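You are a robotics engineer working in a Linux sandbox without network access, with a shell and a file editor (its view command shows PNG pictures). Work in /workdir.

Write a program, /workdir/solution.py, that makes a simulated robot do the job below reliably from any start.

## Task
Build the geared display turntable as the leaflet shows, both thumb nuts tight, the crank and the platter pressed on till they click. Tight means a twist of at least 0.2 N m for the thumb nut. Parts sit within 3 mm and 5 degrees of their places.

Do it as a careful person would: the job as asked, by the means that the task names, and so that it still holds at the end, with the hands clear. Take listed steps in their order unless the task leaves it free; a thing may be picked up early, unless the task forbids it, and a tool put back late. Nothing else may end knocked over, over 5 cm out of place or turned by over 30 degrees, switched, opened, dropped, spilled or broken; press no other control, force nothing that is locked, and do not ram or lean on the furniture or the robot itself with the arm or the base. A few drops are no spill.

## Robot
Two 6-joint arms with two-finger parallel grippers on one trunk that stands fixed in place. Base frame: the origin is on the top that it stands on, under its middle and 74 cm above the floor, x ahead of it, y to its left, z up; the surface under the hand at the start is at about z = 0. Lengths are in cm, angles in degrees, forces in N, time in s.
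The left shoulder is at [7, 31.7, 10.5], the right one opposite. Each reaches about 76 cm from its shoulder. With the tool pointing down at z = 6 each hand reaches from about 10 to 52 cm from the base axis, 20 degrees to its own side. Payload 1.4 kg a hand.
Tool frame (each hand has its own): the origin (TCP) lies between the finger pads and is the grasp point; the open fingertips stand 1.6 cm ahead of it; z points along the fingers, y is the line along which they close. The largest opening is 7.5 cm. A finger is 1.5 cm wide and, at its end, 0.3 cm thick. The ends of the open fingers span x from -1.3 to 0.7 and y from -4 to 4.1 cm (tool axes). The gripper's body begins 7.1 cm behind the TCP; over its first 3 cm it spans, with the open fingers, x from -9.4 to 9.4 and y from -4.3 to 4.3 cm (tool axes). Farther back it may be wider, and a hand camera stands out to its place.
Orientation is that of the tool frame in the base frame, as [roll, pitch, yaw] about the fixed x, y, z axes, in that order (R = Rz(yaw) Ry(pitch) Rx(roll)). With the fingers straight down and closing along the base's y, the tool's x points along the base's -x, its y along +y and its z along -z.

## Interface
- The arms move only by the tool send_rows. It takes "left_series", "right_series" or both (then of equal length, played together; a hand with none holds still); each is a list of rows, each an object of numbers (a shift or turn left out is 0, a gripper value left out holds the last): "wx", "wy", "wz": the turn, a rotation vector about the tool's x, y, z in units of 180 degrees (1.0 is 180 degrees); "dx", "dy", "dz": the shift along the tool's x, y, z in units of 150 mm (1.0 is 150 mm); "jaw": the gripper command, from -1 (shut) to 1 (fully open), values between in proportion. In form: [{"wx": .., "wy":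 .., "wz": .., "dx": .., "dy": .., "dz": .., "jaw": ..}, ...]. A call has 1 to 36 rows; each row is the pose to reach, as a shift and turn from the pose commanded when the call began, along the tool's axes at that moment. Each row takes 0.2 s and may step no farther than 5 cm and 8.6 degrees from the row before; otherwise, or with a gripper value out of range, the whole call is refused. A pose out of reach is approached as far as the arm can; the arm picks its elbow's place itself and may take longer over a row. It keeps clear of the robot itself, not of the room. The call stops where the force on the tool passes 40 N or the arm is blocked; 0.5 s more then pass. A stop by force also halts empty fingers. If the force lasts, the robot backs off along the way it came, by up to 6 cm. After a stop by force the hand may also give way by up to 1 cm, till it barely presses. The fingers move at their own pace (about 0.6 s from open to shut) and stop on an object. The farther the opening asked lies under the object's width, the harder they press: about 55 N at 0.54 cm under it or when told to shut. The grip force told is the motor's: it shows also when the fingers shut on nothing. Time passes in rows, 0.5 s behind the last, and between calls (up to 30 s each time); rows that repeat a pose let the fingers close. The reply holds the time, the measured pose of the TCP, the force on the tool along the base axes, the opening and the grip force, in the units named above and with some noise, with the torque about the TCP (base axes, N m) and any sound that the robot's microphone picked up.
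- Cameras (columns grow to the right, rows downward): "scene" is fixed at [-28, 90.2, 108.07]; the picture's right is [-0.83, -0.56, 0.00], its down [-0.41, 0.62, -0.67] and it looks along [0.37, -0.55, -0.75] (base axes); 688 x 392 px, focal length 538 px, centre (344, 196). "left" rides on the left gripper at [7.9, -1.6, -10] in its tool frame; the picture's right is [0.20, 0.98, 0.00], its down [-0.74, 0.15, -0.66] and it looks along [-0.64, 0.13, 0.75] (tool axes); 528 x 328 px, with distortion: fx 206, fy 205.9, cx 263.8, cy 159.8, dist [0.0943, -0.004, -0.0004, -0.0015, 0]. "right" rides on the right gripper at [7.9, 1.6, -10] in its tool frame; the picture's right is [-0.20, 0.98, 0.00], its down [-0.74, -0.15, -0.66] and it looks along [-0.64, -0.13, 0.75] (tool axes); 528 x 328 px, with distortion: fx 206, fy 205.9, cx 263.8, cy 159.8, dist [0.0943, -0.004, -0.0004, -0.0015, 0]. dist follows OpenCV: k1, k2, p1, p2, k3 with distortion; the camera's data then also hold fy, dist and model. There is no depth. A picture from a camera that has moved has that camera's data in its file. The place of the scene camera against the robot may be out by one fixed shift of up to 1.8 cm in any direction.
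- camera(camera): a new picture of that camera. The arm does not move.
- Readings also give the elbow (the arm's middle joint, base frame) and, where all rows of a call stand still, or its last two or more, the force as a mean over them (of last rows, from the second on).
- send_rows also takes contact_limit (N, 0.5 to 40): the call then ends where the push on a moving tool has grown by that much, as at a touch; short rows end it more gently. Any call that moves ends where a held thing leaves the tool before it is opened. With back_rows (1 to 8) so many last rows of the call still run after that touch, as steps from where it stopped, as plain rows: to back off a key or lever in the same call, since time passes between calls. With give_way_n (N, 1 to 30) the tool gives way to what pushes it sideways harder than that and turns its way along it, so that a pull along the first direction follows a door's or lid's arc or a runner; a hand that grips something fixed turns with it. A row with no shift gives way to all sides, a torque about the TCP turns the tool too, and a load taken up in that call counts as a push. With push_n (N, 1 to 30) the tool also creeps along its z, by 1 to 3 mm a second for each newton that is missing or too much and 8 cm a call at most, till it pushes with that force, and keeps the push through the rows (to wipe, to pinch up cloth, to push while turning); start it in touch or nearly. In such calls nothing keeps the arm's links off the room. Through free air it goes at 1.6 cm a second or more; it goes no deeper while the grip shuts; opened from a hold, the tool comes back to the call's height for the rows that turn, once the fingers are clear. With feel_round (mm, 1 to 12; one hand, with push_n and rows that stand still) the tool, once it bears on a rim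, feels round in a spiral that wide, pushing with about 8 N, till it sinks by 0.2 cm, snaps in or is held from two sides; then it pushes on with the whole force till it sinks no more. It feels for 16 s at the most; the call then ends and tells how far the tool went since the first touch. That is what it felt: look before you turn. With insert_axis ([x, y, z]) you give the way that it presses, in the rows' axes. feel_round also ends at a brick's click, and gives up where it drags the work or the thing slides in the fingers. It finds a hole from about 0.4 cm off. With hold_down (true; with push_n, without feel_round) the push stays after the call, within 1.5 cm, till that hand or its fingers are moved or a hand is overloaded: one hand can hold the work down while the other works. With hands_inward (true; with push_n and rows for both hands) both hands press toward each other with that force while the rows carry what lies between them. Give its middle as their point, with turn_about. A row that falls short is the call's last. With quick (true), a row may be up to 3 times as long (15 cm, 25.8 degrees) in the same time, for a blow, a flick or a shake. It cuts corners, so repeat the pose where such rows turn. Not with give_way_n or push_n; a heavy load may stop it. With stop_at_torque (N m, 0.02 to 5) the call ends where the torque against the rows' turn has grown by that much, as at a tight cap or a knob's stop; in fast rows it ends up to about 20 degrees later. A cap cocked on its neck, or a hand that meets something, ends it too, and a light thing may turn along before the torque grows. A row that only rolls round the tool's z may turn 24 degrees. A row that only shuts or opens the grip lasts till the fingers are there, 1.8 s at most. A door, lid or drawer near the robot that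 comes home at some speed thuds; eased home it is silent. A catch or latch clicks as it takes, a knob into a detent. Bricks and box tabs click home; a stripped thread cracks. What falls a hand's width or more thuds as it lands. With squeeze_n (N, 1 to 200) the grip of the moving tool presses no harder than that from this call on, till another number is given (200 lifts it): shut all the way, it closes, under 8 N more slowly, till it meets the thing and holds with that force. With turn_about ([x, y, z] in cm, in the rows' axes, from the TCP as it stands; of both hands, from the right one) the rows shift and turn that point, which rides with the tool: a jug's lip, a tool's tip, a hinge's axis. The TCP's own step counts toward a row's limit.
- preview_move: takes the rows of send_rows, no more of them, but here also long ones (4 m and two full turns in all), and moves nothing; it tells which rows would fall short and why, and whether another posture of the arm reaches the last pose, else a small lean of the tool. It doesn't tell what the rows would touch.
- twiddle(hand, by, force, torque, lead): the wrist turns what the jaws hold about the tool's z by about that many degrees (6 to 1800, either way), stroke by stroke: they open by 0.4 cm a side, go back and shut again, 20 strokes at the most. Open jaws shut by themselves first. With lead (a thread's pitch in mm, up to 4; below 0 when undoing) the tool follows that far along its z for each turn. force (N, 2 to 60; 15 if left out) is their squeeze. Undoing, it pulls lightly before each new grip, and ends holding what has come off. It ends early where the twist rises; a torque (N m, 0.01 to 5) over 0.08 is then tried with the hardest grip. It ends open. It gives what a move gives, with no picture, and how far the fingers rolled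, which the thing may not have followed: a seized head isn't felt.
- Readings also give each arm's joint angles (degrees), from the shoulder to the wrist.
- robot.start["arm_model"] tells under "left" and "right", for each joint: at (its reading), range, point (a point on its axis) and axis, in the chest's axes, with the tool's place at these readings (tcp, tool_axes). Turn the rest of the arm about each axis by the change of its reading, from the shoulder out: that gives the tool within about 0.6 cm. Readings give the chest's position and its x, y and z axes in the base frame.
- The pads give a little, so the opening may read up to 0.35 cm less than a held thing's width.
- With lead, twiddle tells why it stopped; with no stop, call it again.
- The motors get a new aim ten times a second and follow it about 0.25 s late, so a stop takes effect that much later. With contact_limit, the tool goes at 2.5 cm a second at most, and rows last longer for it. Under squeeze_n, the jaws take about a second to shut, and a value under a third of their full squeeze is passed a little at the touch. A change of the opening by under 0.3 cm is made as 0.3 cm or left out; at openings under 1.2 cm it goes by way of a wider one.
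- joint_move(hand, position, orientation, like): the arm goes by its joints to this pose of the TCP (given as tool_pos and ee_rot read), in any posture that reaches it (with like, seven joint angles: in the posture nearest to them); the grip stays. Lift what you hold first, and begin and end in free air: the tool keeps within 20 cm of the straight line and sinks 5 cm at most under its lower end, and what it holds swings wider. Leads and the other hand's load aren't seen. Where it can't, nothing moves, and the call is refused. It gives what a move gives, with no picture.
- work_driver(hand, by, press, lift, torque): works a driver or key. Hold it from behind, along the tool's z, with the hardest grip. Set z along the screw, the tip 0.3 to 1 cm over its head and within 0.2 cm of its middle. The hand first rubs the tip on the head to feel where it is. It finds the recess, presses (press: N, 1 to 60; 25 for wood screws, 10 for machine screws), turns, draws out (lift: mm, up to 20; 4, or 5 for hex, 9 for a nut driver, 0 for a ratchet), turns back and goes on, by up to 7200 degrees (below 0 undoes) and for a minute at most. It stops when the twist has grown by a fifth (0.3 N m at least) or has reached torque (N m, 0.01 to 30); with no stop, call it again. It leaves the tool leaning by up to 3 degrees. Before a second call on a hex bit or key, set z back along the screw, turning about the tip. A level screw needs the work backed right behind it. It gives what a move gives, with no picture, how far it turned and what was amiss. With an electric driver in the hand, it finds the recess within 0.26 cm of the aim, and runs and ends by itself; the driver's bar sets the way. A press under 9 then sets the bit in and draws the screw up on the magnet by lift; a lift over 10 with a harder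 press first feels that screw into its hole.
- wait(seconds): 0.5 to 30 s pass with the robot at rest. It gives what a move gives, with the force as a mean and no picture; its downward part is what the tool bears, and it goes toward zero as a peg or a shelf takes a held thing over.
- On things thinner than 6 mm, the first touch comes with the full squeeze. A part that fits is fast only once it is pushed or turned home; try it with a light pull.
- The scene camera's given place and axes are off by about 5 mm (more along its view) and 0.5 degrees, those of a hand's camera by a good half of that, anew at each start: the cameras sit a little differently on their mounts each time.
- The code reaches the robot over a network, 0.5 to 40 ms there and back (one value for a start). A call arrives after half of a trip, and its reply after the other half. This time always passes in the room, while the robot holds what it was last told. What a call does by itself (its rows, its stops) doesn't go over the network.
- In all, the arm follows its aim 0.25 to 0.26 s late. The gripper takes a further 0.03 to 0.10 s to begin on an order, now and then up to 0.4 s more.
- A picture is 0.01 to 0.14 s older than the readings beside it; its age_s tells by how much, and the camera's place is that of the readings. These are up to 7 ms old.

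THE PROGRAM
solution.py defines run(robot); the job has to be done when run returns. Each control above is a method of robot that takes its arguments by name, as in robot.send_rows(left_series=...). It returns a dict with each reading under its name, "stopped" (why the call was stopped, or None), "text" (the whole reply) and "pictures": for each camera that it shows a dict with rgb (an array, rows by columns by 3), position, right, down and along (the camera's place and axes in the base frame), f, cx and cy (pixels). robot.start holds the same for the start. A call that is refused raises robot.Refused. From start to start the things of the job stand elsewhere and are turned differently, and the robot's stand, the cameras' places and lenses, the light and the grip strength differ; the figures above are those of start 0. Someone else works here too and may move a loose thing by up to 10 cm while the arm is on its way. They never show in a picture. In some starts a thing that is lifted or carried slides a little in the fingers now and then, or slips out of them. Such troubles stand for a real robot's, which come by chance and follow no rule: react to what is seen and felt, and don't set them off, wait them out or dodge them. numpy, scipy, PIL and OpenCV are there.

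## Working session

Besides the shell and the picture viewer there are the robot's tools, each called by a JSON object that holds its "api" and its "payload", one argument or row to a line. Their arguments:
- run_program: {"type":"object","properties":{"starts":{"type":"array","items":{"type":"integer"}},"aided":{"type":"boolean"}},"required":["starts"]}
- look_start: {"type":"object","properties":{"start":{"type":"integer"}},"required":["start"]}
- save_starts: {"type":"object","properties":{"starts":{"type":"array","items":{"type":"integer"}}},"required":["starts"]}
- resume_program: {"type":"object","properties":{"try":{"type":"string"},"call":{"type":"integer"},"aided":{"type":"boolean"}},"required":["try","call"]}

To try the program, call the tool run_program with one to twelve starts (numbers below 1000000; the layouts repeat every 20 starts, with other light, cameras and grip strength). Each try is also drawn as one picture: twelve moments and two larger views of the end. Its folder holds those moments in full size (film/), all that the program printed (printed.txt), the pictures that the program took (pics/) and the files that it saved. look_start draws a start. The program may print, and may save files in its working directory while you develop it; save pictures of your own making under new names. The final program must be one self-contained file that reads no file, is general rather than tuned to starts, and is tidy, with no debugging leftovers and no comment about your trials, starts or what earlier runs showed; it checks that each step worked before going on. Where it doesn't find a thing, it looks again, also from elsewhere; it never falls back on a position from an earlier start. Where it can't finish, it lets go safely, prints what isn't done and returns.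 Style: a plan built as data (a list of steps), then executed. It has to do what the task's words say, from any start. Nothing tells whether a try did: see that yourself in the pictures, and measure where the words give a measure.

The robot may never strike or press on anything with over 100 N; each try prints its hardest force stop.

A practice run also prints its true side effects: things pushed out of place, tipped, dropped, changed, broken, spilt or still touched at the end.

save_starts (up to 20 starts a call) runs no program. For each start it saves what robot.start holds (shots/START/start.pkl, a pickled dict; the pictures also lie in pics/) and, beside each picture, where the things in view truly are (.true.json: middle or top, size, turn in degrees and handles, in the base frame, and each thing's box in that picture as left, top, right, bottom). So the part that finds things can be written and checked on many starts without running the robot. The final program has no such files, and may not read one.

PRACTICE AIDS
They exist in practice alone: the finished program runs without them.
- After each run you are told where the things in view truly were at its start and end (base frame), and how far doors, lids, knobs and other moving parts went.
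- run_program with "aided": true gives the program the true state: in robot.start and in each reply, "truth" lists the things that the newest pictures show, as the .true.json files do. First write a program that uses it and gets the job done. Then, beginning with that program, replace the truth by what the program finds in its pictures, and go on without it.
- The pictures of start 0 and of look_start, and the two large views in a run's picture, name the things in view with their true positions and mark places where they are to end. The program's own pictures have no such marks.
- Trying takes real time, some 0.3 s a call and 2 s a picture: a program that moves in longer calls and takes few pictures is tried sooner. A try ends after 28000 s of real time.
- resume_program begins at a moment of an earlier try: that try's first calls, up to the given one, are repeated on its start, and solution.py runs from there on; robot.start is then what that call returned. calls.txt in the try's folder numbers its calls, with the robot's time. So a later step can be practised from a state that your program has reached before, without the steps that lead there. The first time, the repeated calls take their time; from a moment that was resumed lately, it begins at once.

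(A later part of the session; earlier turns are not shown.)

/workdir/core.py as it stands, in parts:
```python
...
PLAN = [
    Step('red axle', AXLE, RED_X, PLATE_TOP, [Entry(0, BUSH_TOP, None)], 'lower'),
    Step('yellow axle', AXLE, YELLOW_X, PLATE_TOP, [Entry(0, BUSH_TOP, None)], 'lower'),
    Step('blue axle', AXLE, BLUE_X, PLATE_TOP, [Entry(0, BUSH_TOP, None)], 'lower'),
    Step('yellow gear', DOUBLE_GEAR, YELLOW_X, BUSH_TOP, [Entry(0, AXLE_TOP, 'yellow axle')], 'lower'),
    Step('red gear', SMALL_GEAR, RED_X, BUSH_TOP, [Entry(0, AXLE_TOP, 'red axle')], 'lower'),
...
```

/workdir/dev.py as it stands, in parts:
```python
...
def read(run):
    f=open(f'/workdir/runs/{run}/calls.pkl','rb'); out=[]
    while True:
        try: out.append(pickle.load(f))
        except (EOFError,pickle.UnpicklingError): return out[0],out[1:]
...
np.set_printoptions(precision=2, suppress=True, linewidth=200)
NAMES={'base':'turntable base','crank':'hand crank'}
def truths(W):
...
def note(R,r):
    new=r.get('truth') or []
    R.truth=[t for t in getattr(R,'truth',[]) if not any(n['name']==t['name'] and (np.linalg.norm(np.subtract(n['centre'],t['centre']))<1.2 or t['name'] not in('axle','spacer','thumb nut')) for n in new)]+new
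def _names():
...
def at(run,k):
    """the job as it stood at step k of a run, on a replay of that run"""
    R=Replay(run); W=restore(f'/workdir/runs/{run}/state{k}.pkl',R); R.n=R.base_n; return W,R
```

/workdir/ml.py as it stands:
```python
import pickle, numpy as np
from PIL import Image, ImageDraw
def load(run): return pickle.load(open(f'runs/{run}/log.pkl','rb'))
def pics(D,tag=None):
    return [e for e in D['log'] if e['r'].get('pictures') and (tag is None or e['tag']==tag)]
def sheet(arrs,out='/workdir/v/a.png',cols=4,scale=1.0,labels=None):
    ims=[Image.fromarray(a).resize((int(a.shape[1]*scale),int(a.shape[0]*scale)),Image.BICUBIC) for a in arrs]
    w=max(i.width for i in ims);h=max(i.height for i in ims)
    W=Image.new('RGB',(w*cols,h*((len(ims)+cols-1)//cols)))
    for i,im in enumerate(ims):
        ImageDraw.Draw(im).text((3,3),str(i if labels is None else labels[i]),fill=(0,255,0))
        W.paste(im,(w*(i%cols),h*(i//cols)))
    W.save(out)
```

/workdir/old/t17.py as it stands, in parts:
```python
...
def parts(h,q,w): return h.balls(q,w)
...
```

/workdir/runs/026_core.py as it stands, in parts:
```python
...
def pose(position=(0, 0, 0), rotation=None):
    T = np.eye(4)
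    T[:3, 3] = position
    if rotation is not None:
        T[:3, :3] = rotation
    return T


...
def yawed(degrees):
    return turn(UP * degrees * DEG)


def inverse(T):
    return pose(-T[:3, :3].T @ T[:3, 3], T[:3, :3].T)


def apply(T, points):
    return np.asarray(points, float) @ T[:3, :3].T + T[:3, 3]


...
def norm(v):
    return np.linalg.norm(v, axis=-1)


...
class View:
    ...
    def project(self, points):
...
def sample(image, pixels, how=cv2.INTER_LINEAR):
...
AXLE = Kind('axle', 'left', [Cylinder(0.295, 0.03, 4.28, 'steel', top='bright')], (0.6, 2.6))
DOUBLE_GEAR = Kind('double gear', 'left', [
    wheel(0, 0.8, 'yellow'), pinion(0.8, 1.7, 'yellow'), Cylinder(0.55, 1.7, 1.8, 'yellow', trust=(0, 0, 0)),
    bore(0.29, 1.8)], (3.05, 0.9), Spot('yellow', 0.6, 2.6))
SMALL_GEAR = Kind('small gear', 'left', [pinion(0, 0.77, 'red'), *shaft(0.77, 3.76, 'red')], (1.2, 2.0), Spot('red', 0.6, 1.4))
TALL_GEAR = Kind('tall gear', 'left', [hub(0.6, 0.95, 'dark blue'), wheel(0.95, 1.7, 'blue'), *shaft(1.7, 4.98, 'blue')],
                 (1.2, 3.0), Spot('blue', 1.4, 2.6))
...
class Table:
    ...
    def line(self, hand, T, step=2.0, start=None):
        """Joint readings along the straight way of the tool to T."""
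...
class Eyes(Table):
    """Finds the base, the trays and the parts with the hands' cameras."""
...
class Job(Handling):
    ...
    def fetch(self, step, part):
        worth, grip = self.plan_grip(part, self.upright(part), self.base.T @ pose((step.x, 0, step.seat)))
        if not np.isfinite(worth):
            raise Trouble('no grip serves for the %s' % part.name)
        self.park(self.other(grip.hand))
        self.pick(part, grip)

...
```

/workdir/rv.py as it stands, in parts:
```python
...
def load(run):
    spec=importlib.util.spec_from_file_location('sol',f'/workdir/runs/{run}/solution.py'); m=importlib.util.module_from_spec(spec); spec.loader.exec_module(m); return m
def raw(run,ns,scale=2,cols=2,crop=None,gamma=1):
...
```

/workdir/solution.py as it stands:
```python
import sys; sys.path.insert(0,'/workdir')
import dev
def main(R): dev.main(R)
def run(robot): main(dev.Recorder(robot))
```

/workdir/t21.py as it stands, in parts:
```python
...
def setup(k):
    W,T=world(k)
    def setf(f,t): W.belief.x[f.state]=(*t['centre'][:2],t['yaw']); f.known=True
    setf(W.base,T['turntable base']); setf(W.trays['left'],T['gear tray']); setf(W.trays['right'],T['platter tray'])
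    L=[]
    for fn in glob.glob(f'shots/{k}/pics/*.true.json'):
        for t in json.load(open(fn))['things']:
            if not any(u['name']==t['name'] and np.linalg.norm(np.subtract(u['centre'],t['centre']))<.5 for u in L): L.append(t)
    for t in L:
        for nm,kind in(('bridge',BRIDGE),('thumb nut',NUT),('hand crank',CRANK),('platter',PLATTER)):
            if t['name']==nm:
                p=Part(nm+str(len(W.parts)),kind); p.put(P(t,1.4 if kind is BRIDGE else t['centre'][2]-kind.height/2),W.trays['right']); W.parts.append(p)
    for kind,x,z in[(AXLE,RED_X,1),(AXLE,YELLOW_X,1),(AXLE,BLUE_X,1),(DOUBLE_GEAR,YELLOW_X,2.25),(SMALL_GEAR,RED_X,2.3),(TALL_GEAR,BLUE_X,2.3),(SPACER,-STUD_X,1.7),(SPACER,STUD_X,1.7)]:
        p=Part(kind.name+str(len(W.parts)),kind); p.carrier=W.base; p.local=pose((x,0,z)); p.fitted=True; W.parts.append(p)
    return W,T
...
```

```bash
cd /workdir; cat tl.py; cat > t34.py <<'E'
import dev,sys,numpy as np
# when did things move by the truth, while not in a hand?
for run in sys.argv[1:]:
    start,calls=dev.read(run); last={}
    print(run,len(calls))
    for n,(nm,kw,r) in enumerate([(None,None,start)]+calls):
        for t in r.get('truth') or []:
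            if t['name'] in('gear tray','platter tray','turntable base','leaflet') or 'leaf' in t['name']:
                v=np.r_[t['centre'][:2],t['yaw']]; k=t['name']
                if k in last and (np.linalg.norm(v[:2]-last[k][1][:2])>0.08 or abs(v[2]-last[k][1][2])>0.7): print('  ',k,last[k][0],n,last[k][1],v)
                last[k]=(n,v)
E
python t34.py $(ls runs | grep ^026_s)
```

```text
import os
os.environ["OPENBLAS_NUM_THREADS"]="1"
import pickle, numpy as np, cv2, time
from core import *
from ml import *
cv2.setNumThreads(1)
np.set_printoptions(precision=2, suppress=True, linewidth=200)
def toolT(last,h): return pose(last[h+'_tool_pos'],Rotation.from_euler('xyz',last[h+'_ee_rot'],degrees=True).as_matrix())
def draw(view,bodies,around=(),scale=3,crop=None,match=True,gamma=1.0):
    H,W=view.rgb.shape[:2]
    E=[Edges(view,b,list(around)+list(bodies)+view.hands) for b in bodies]
    E=[e for e in E if len(e)]
    if crop=='auto':
        if E:
            p=np.vstack([e.lines()[0] for e in E]); lo=np.maximum(p.min(0)-12,0).astype(int); hi=np.minimum(p.max(0)+12,[W,H]).astype(int)
            crop=(lo[0],lo[1],hi[0],hi[1])
        else: crop=None
    x0,y0,x1,y1=crop or (0,0,W,H)
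    x0=max(x0,0);y0=max(y0,0)
    a=(255*(view.rgb[y0:y1,x0:x1].clip(0,255)/255)**gamma).astype(np.uint8)
    im=cv2.resize(a,None,fx=scale,fy=scale,interpolation=cv2.INTER_CUBIC)
    for e in E:
        p,n,o,s=e.match(0.8)
        for pp,oo,ss in zip(p,o,s):
            q=((pp-[x0,y0]+.5)*scale-.5)*16
            good=ss>0.25 and abs(oo)<1
            cv2.circle(im,tuple(q.astype(int).tolist()),14 if scale>2 else 10,(0,255,0) if good or not match else (255,0,255),-1,cv2.LINE_AA,4)
    return im
026_start40 493
   gear tray 214 215 [ 28.4  39.3 -85. ] [ 28.4  39.4 -85. ]
   gear tray 372 373 [ 28.4  39.4 -85. ] [ 28.4  39.5 -85. ]
026_start41 161
026_start42 987
   turntable base 661 662 [ 23.9   7.4 161. ] [ 23.8   7.4 161. ]
   turntable base 771 772 [ 23.8   7.4 161. ] [ 23.8   7.3 161. ]
   turntable base 795 796 [ 23.8   7.3 161. ] [ 23.8   7.4 161. ]
026_start43 527
   gear tray 222 223 [ 28.5  29.5 -90. ] [ 28.5  29.6 -90. ]
   gear tray 425 426 [ 28.5  29.6 -90. ] [ 28.6  29.6 -90. ]
   gear tray 433 434 [ 28.6  29.6 -90. ] [ 28.6  29.5 -90. ]
   gear tray 437 438 [ 28.6  29.5 -90. ] [ 28.7  28.9 -90. ]
   gear tray 438 439 [ 28.7  28.9 -90. ] [ 29.3  29.2 -80. ]
   gear tray 439 440 [ 29.3  29.2 -80. ] [ 31.5  30.5 -71. ]
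026_start44 78
026_start45 241
   gear tray 120 121 [ 28.5  19.5 -90. ] [ 28.6  19.6 -90. ]
026_start46 1229
   gear tray 201 202 [ 29.2  40.1 -85. ] [ 29.3  40.1 -85. ]
   gear tray 205 206 [ 29.3  40.1 -85. ] [ 29.2  40.1 -84. ]
   gear tray 430 431 [ 29.2  40.1 -84. ] [ 29.3  40.  -84. ]
   gear tray 431 432 [ 29.3  40.  -84. ] [ 29.3  40.  -85. ]
   turntable base 725 726 [23.7 13.2 -9. ] [ 23.7  13.2 -10. ]
   turntable base 743 744 [ 23.7  13.2 -10. ] [23.7 13.2 -9. ]
026_start48 561
   gear tray 489 490 [ 29.9  30.2 -90. ] [ 29.9  30.6 -90. ]
```

```bash
cd /workdir; grep -n "" runs/026_start43/log.txt | sed -n '/STEP 6/,/STEP 8/p' | cut -c1-170; cat > t35.py <<'E'
import dev,sys,numpy as np
run=sys.argv[1]; a,b=map(int,sys.argv[2:4]); start,calls=dev.read(run)
for n in range(a,min(b,len(calls))+1):
    nm,kw,r=calls[n-1]
    side='left' if 'left_series' in kw else 'right' if 'right_series' in kw else kw.get('camera') or kw.get('hand')
    rows=kw.get(side+'_series',[])
    print(n,nm,side,len(rows),{k:v for k,v in kw.items() if 'series' not in k and k!='camera'},r.get(side+'_tool_pos'),r.get(side+'_ee_rot'),r.get(side+'_force'),r.get(side+'_grip_width'),r.get('stopped'),r.get('heard') or '')
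E
python t35.py 026_start43 420 445
```

```text
99:STEP 6 first spacer 365 815 152
100:  grip 11.9 ('left', [0.0, 0.0, 1.2], 0, 21.03, -27.44)
101:   stands 368 True [26.56, 38.04, 0.48] 1.65 err [0.05, 1.0, -0.07]
102:   stands 370 True [26.6, 38.03, 0.47] 1.92 err [0.09, 0.99, -0.08]
103:   stands 372 True [26.64, 38.02, 0.46] 2.11 err [0.12, 0.98, -0.1]
104:  pick 366 380 1.45
105:  post 383 True [15.57, -0.89, 12.17]
106:   held 385 2 0.70 [-8.61, -0.26, 7.8] 1.6 err [0.06, -0.08, 0.14] tilt 1.0 [0.08, 0.0, 2.74] *
107:   held 392 2 0.72 [-8.62, 0.15, 6.53] 2.84 err [0.04, 0.0, 0.17] tilt 1.0 [0.08, 0.01, 2.74] 
108:   held 396 2 0.71 [-8.69, 0.07, 5.91] 1.17 err [0.09, -0.06, 0.16] tilt 1.0 [0.07, 0.01, 2.75] 
109:   held 401 2 0.74 [-8.77, 0.12, 5.93] 1.22 err [0.01, -0.0, 0.17] tilt 1.0 [0.07, 0.0, 2.75] 
110:   held 404 2 0.74 [-8.72, 0.07, 5.91] 1.25 err [0.06, -0.05, 0.15] tilt 1.0 [0.08, 0.01, 2.75] 
111:   held 408 2 0.68 [-8.79, -0.03, 5.23] 0.67 err [0.02, -0.02, 0.17] tilt 3.0 [0.08, 0.01, 2.75] 
112:  enter 390 408 [-8.79, -0.03, 5.23] 0.67 err [0.02, -0.02, 0.17] tilt 3.0
113:   held 413 2 0.53 [-8.74, 0.02, 1.73] 0.09 err [0.06, 0.02, 0.07] tilt 2.0 [0.06, -0.0, 2.75] 
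114:  lower 408 413 [-8.74, 0.02, 1.73] 0.09 err [0.06, 0.02, 0.07] tilt 2.0
115:  let_go 413 418 [-8.74, 0.02, 1.76] 0.75 err [0.05, 0.01, 0.1] tilt 0.0
116:STEP 7 second spacer 418 925 176
117:  grip 12.0 ('left', [0.0, 0.0, 1.2], 0, 7.52, -62.88)
118:   stands 421 True [27.12, 32.8, 0.44] 1.61 err [0.2, 0.98, -0.12]
119:   stands 423 True [27.18, 32.74, 0.38] 1.33 err [0.26, 0.92, -0.17]
120:   stands 425 True [27.22, 32.71, 0.36] 1.56 err [0.3, 0.88, -0.2]
121:  pick 419 439 1.82
122:  post 442 True [29.19, -23.38, 8.62]
123:   held 444 2 0.68 [8.69, -0.01, 7.56] 4.62 err [-0.02, -0.06, 0.2] tilt 10.0 [0.3, 0.02, 2.8] *
124:   held 450 2 0.65 [8.78, 0.0, 6.57] 1.68 err [0.04, -0.11, 0.21] tilt 3.0 [0.31, 0.03, 2.79] 
125:   held 460 2 0.62 [8.87, -0.1, 5.97] 0.91 err [0.05, -0.1, 0.22] tilt 4.0 [0.3, 0.02, 2.79] 
126:   held 468 2 0.61 [8.8, 0.1, 5.98] 0.82 err [-0.02, -0.11, 0.22] tilt 4.0 [0.3, 0.02, 2.78] 
127:   held 472 2 0.63 [8.8, 0.1, 5.98] 0.85 err [-0.02, -0.11, 0.23] tilt 4.0 [0.3, 0.02, 2.79] 
128:   held 479 2 0.65 [8.83, -0.03, 5.14] 0.46 err [0.03, -0.03, 0.28] tilt 5.0 [0.3, 0.01, 2.79] 
129:  enter 448 479 [8.83, -0.03, 5.14] 0.46 err [0.03, -0.03, 0.28] tilt 5.0
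130:   held 486 2 0.73 [8.83, -0.07, 2.62] 0.62 err [0.03, -0.06, 0.17] tilt 4.0 [0.29, 0.01, 2.79] 
131:   held 493 2 0.63 [8.86, -0.07, 1.8] 0.52 err [0.05, -0.06, 0.14] tilt 3.0 [0.3, 0.0, 2.82] 
132:  lower 479 493 [8.86, -0.07, 1.8] 0.52 err [0.05, -0.06, 0.14] tilt 3.0
133:  let_go 493 498 [8.84, -0.07, 1.77] 0.62 err [0.03, -0.07, 0.11] tilt 0.0
134:STEP 8 bridge 498 1051 198
420 send_rows left 19 {} [26.98, 32.11, 8.04] [-179.1, -1.2, -169.6] [0.1, -0.7, 1.6] 4.97 None 
421 camera left 0 {} None None None None None 
422 send_rows left 5 {} [27.07, 32.09, 5.51] [-179.0, -0.6, -169.6] [-1.1, 0.0, 2.8] 2.97 None 
423 camera left 0 {} None None None None None 
424 send_rows left 7 {} [26.99, 31.98, 3.25] [-179.0, -1.0, -169.7] [-0.2, 1.2, 4.1] 2.97 None 
425 camera left 0 {} None None None None None 
426 send_rows left 2 {} [27.13, 32.05, 2.97] [-179.1, -1.1, -169.5] [-1.7, 0.5, 1.4] 2.97 None 
427 send_rows left 2 {} [27.15, 32.0, 2.98] [-179.0, -1.1, -169.7] [-1.6, 1.4, 0.7] 2.97 None 
428 send_rows left 2 {} [27.17, 32.02, 2.98] [-179.0, -1.0, -169.5] [0.5, 0.7, 0.6] 2.97 None 
429 send_rows left 2 {} [27.26, 31.96, 2.97] [-179.0, -0.8, -169.7] [0.2, 2.0, 1.2] 2.97 None 
430 send_rows left 2 {} [27.25, 31.98, 2.97] [-179.0, -0.8, -169.7] [-0.1, 0.3, -0.6] 2.97 None 
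431 send_rows left 2 {} [27.25, 31.98, 2.97] [-179.0, -0.8, -169.7] [0.2, 0.3, -0.1] 2.97 None 
432 send_rows left 2 {} [27.25, 31.98, 2.97] [-179.0, -0.8, -169.7] [0.1, 1.1, -0.9] 2.97 None 
433 send_rows left 2 {} [27.26, 31.99, 2.98] [-178.9, -0.8, -169.6] [0.6, 1.2, 0.0] 2.97 None 
434 send_rows left 2 {} [27.26, 31.91, 2.97] [-179.2, -0.8, -170.1] [1.4, 1.4, -1.0] 2.97 None 
435 send_rows left 2 {} [27.27, 31.91, 2.98] [-179.1, -0.8, -170.0] [0.6, 0.1, 0.7] 2.97 None 
436 send_rows left 2 {} [27.27, 31.91, 2.98] [-179.1, -0.8, -170.0] [1.2, 1.1, -0.1] 2.97 None 
437 send_rows left 2 {} [27.25, 31.95, 2.98] [-179.1, -0.8, -169.8] [0.3, 0.7, -0.6] 2.97 None 
438 send_rows left 3 {} [27.25, 31.86, 2.98] [-178.8, -0.8, -169.9] [1.6, 0.1, 0.5] 1.84 None 
439 send_rows left 6 {} [27.23, 31.9, 4.48] [-178.9, -0.7, -169.9] [0.9, 0.2, -5.2] 1.82 None 
440 send_rows left 26 {} [21.46, -2.73, 10.36] [-177.9, -0.1, 120.2] [-1.6, 4.6, -1.9] 1.38 None 
441 camera left 0 {} None None None None None 
442 send_rows right 24 {} [28.47, -23.45, 8.34] [175.4, 48.9, -126.7] [-1.0, -0.2, 1.2] 7.5 None 
443 camera right 0 {} None None None None None 
444 camera left 0 {} None None None None None 
445 send_rows left 5 {} [21.32, -2.64, 9.08] [-177.4, 6.0, 120.4] [2.4, -2.3, 1.4] 1.38 None 
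```

```bash
cd /workdir; cat rv.py; cat rp.py; cat ml.py | head -30
```

```text
"""replay solution.main on a run, and draw the held part in each refit"""
import sys
from tl import *
import dev, importlib.util
def load(run):
    spec=importlib.util.spec_from_file_location('sol',f'/workdir/runs/{run}/solution.py'); m=importlib.util.module_from_spec(spec); spec.loader.exec_module(m); return m
def raw(run,ns,scale=2,cols=2,crop=None,gamma=1):
    s,c=dev.read(run); ims=[];lab=[]
    for n in ns:
        name,kw,r=c[n-1]
        for cam,p in r['pictures'].items():
            a=np.asarray(p['rgb']); 
            if crop: a=a[crop[1]:crop[3],crop[0]:crop[2]]
            ims.append((255*(a/255)**gamma).astype(np.uint8)); lab.append(f'{n} {cam}')
    sheet(ims,cols=cols,scale=scale,labels=lab)
def cams(run):
    s,c=dev.read(run); return [(i+1,kw['camera'][0]) for i,(n,kw,r) in enumerate(c) if n=='camera']
if __name__=='__main__':
    print(cams(sys.argv[1]))
    if len(sys.argv)>2: raw(sys.argv[1],list(map(int,sys.argv[2:])),1.5)
"""replay a step of a run with the present core; collects the fits"""
from tl import *
import dev,sys,core
def collect(run,k,upto=10**9):
    W,R=dev.at(run,k); out=[]; orig=core.Eyes.fit_part
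    def fit_part(s,part,views,T,root,thorough=True,slip=None):
        fit=orig(s,part,views,T,root,thorough,slip); out.append(dict(n=R.n,part=part,views=[copy.copy(v) for v in views],T0=T,root=root,fit=fit,base=s.base.T,around=s.standing(but=part),W=s,truth=list(R.truth),slip=slip))
        return fit
    core.Eyes.fit_part=fit_part; R.calls=R.calls[:upto]
    try: W.carry_out(PLAN[k])
    except (dev.Done,core.Trouble) as e: print('done',e)
    finally: core.Eyes.fit_part=orig
    return out
def show(L,ns,size=300,cols=4,pad=12,gamma=.8):
    ims=[];lab=[]
    for e in L:
        if e['n'] in ns:
            for v in e['views']:
                b=e['part'].body(e['fit'].T if v is e['views'][-1] else nudged(e['fit'].T,e['fit'].slip)); p=v.project(apply(b.T,np.vstack([s.corners() for s in b.solids])))
                lo=np.maximum(p.min(0)-pad,0).astype(int); hi=np.minimum(p.max(0)+pad,v.size).astype(int)
                if (hi-lo).min()<4: continue
                ims.append(draw(v,[b],e['around'],min(7,max(1,int(size/(hi-lo).max()))),(*lo,*hi),gamma=gamma)); lab.append(f"{e['n']} {v.hand.side} {e['fit'].share:.2f}/{e['fit'].found:.0f}")
    sheet(ims,cols=cols,labels=lab)
if __name__=='__main__':
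    ns=list(map(int,sys.argv[3:])); L=collect(sys.argv[1],int(sys.argv[2]),max(ns) if ns else 10**9)
    print([(e['n'],e['part'].name[:6],round(float(e['fit'].share),2),round(float(e['fit'].found))) for e in L][-30:])
    if ns: show(L,ns,400)
import pickle, numpy as np
from PIL import Image, ImageDraw
def load(run): return pickle.load(open(f'runs/{run}/log.pkl','rb'))
def pics(D,tag=None):
    return [e for e in D['log'] if e['r'].get('pictures') and (tag is None or e['tag']==tag)]
def sheet(arrs,out='/workdir/v/a.png',cols=4,scale=1.0,labels=None):
    ims=[Image.fromarray(a).resize((int(a.shape[1]*scale),int(a.shape[0]*scale)),Image.BICUBIC) for a in arrs]
    w=max(i.width for i in ims);h=max(i.height for i in ims)
    W=Image.new('RGB',(w*cols,h*((len(ims)+cols-1)//cols)))
    for i,im in enumerate(ims):
        ImageDraw.Draw(im).text((3,3),str(i if labels is None else labels[i]),fill=(0,255,0))
        W.paste(im,(w*(i%cols),h*(i//cols)))
    W.save(out)
```

```bash
cd /workdir; python -c "
import rv
rv.raw('026_start43',[421,425,372,444],1.5,2,crop=(110,60,420,328),gamma=.8)"; python -c "
import dev
s,c=dev.read('026_start43')
for n in (425,438,439,440):
    print(n,[(t['name'],t['centre'],t['yaw'],t['tilt']) for t in c[n-1][2]['truth'] if t['name'] in('spacer','gear tray')])
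"
```

```text
425 [('spacer', [21.7, 14.7, 2.9], 21.0, 0), ('spacer', [26.9, 31.8, 1.8], -158.0, 0), ('gear tray', [28.5, 29.6, 1.0], -90.0, 0)]
438 [('spacer', [21.7, 14.7, 2.9], 21.0, 0), ('spacer', [26.9, 31.8, 1.8], -164.0, 3), ('gear tray', [28.7, 28.9, 1.0], -90.0, 0)]
439 [('spacer', [21.7, 14.7, 2.9], 21.0, 0), ('spacer', [27.0, 31.8, 3.2], -167.0, 2), ('gear tray', [29.3, 29.2, 2.1], -80.0, 4)]
440 [('spacer', [21.7, 14.7, 2.9], 21.0, 0), ('spacer', [21.8, -2.8, 8.6], 92.0, 10), ('gear tray', [31.5, 30.5, 1.0], -71.0, 0)]
```

View /workdir/v/a.png

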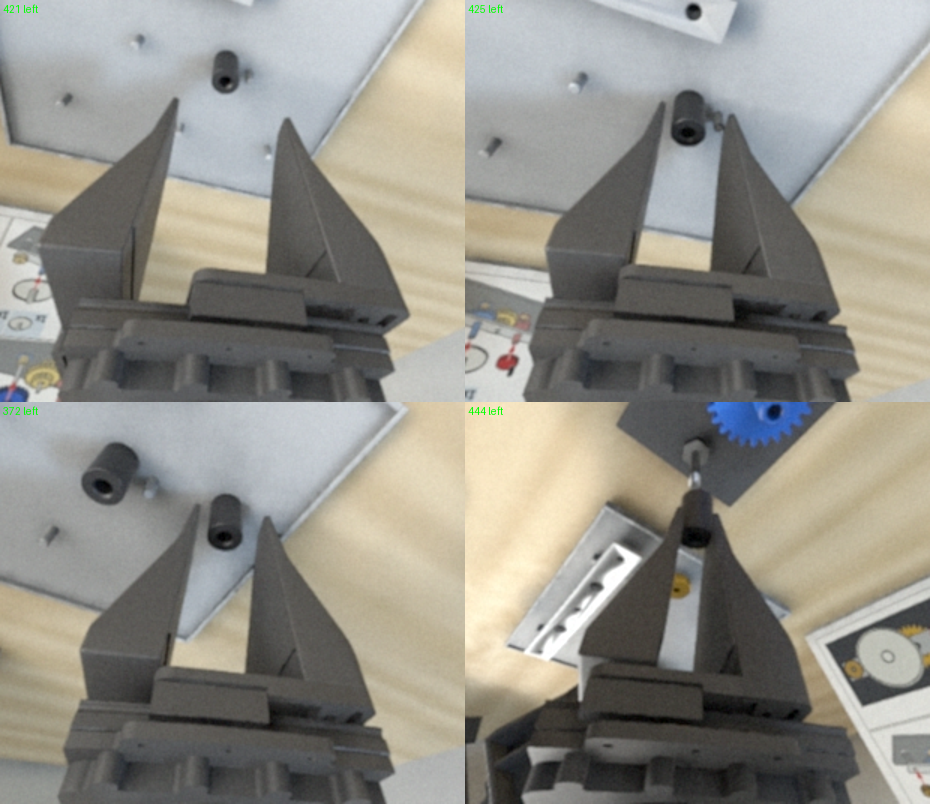

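```bash
cd /workdir; cat > t36.py <<'E'
from tl import *
import dev,glob,json
def P(t): return pose((*t['centre'][:2],0),yawed(t['yaw']))
for k in range(0,20,2):
    L=[]
    for fn in glob.glob(f'shots/{k}/pics/*.true.json'):
        for t in json.load(open(fn))['things']:
            if not any(u['name']==t['name'] and np.linalg.norm(np.subtract(u['centre'],t['centre']))<.5 for u in L): L.append(t)
    out=[]
    for tray,names in(('gear tray',('double gear','small gear','tall gear','spacer')),('platter tray',('thumb nut','hand crank','platter'))):
        T=[t for t in L if t['name']==tray]
        if not T: continue
        for t in sorted(L,key=lambda t:t['name']):
            if t['name'] in names: out.append(t['name'][:3]+str(apply(inverse(P(T[0])),t['centre']).round(1).tolist()).replace(' ',''))
    print(k,*out)
s,c=dev.read('026_start43'); last=None
for n,(nm,kw,r) in enumerate(c,1):
    T=[t for t in r.get('truth') or [] if t['name']=='gear tray']
    if T:
        v=sorted(tuple(apply(inverse(P(T[0])),t['centre']).round(0).tolist()) for t in r['truth'] if t['name']=='spacer' and t['centre'][2]<2)
        if v and v!=last: print(n,[apply(inverse(P(T[0])),t['centre']).round(1).tolist() for t in r['truth'] if t['name']=='spacer' and t['centre'][2]<2]); last=v
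    if n>430: break
E
python t36.py | head -40
```

```text
0 dou[-0.6,4.0,1.4] sma[-7.2,4.0,2.4] spa[-3.7,-7.6,1.8] spa[-3.4,-2.4,1.8] tal[7.0,4.0,3.0] han[-10.3,-0.0,1.9] pla[5.1,4.2,2.3] thu[1.6,-2.5,1.2] thu[-3.3,-1.4,1.2]
2 dou[-0.5,4.0,1.4] sma[-7.2,4.0,2.4] spa[-0.8,-3.6,1.8] spa[9.3,-1.6,1.8] tal[7.0,4.0,3.0] han[-7.0,5.5,1.9] pla[2.0,6.5,2.3] thu[-8.5,-1.4,1.2] thu[0.6,-2.4,1.2]
4 dou[-0.5,4.0,1.4] sma[-7.2,4.0,2.4] spa[-5.3,-4.1,1.8] spa[-6.8,-0.7,1.8] tal[7.0,4.0,3.0] han[-7.0,5.6,1.9] pla[8.3,6.6,2.3] thu[-8.3,0.4,1.2] thu[-1.0,2.2,1.2]
6 dou[-0.4,4.1,1.4] sma[-6.5,-6.7,2.4] spa[-2.8,-1.8,1.8] spa[3.0,-1.4,1.8] tal[7.0,4.1,3.0] han[-3.6,6.1,1.9] pla[5.2,4.3,2.3] thu[-8.5,-1.4,1.2] thu[-3.3,-1.3,1.2]
8 dou[-0.5,4.0,1.4] sma[-7.2,4.1,2.4] spa[-5.6,-1.0,1.8] spa[1.2,-3.5,1.8] tal[7.0,4.0,3.0] han[-10.2,6.6,1.9] pla[5.3,4.2,2.3] thu[-9.3,1.2,1.2] thu[-1.8,1.4,1.2]
10 dou[-0.5,4.0,1.4] sma[-7.2,3.9,2.4] spa[-7.6,-1.8,1.8] spa[3.0,-1.4,1.8] tal[8.6,4.5,3.1] han[-7.0,5.5,1.9] thu[-8.5,-1.3,1.2] thu[-3.3,-1.4,1.2]
12 dou[-0.6,4.0,1.4] sma[-7.3,4.0,2.4] spa[-3.9,-1.4,1.8] spa[-6.3,-5.5,1.8] tal[8.8,4.3,3.1] han[-7.0,5.5,1.9] pla[6.9,2.1,2.3] thu[-7.9,-2.8,1.2]
14 dou[-0.5,4.0,1.4] sma[1.4,-2.3,2.4] spa[-7.0,2.3,1.8] spa[9.9,-3.1,1.8] tal[7.0,4.0,3.0] han[-9.3,6.6,1.9] pla[5.3,1.4,2.3] thu[-8.5,-1.4,1.2] thu[-2.0,1.0,1.2]
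16 dou[-0.5,4.0,1.4] sma[0.9,-2.7,2.4] spa[-6.2,1.6,1.8] spa[7.2,-3.2,1.8] tal[9.7,5.3,3.0] han[-1.2,6.2,1.9] pla[6.8,3.4,2.3] thu[-3.3,-1.4,1.2]
18 dou[-0.5,4.0,1.4] sma[-7.2,4.0,2.4] spa[-3.8,-1.4,1.8] spa[-5.6,-7.3,1.8] tal[9.1,-1.5,3.0] han[7.5,-1.4,1.9] pla[7.9,7.0,2.3] thu[-9.4,0.6,1.2] thu[-9.0,6.9,1.2]
1 [[-7.4, -2.0, 1.8], [-2.2, -1.6, 1.8]]
379 [[-7.5, -2.0, 1.8], [-2.2, -1.6, 1.8]]
380 [[-2.2, -1.6, 1.8]]
```

```bash
cd /workdir; cat > t37.py <<'E'
from tl import *
import dev,core
ims=[]
def grab(run,k,which):
    W,R=dev.at(run,k); out=[]; orig=core.Eyes.look
    def look(s,hand,fx):
        v=orig(s,hand,fx)
        if v.anchor is s.trays[which]: out.append(copy.copy(v))
        return v
    core.Eyes.look=look
    try: W.fetch(PLAN[k],W.parts[k])
    except (dev.Done,core.Trouble) as e: pass
    core.Eyes.look=orig
    v=out[0]; g=np.stack(np.meshgrid(np.arange(-12.5,12.5,.05),np.arange(11,-11,-.05),[0.5]),-1)[:,:,0]
    v.T=v.relative; im=sample(v.rgb,v.project(g),cv2.INTER_CUBIC).clip(0,255).astype(np.uint8).copy()
    for x in range(-12,13,2): cv2.putText(im,str(x),(int((x+12.5)*20)-4,435),0,.35,(255,0,0)); cv2.line(im,(int((x+12.5)*20),0),(int((x+12.5)*20),420),(255,0,0),1) if x%4==0 else 0
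    for y in range(-8,11,4): cv2.putText(im,str(y),(2,int((11-y)*20)),0,.35,(255,0,0)); cv2.line(im,(20,int((11-y)*20)),(500,int((11-y)*20)),(255,0,0),1)
    print(v.eye); ims.append(im)
grab('026_start43',7,'left'); grab('026_start42',7,'left'); grab('026_start42',12,'right'); grab('026_start46',12,'right')
sheet(ims,cols=2)
E
python t37.py
```

```text
[ 0.34 -9.74 18.73]
[  0.42 -11.18  17.93]
[ 7.17  0.82 19.65]
[ 7.92 -6.18 15.55]
```

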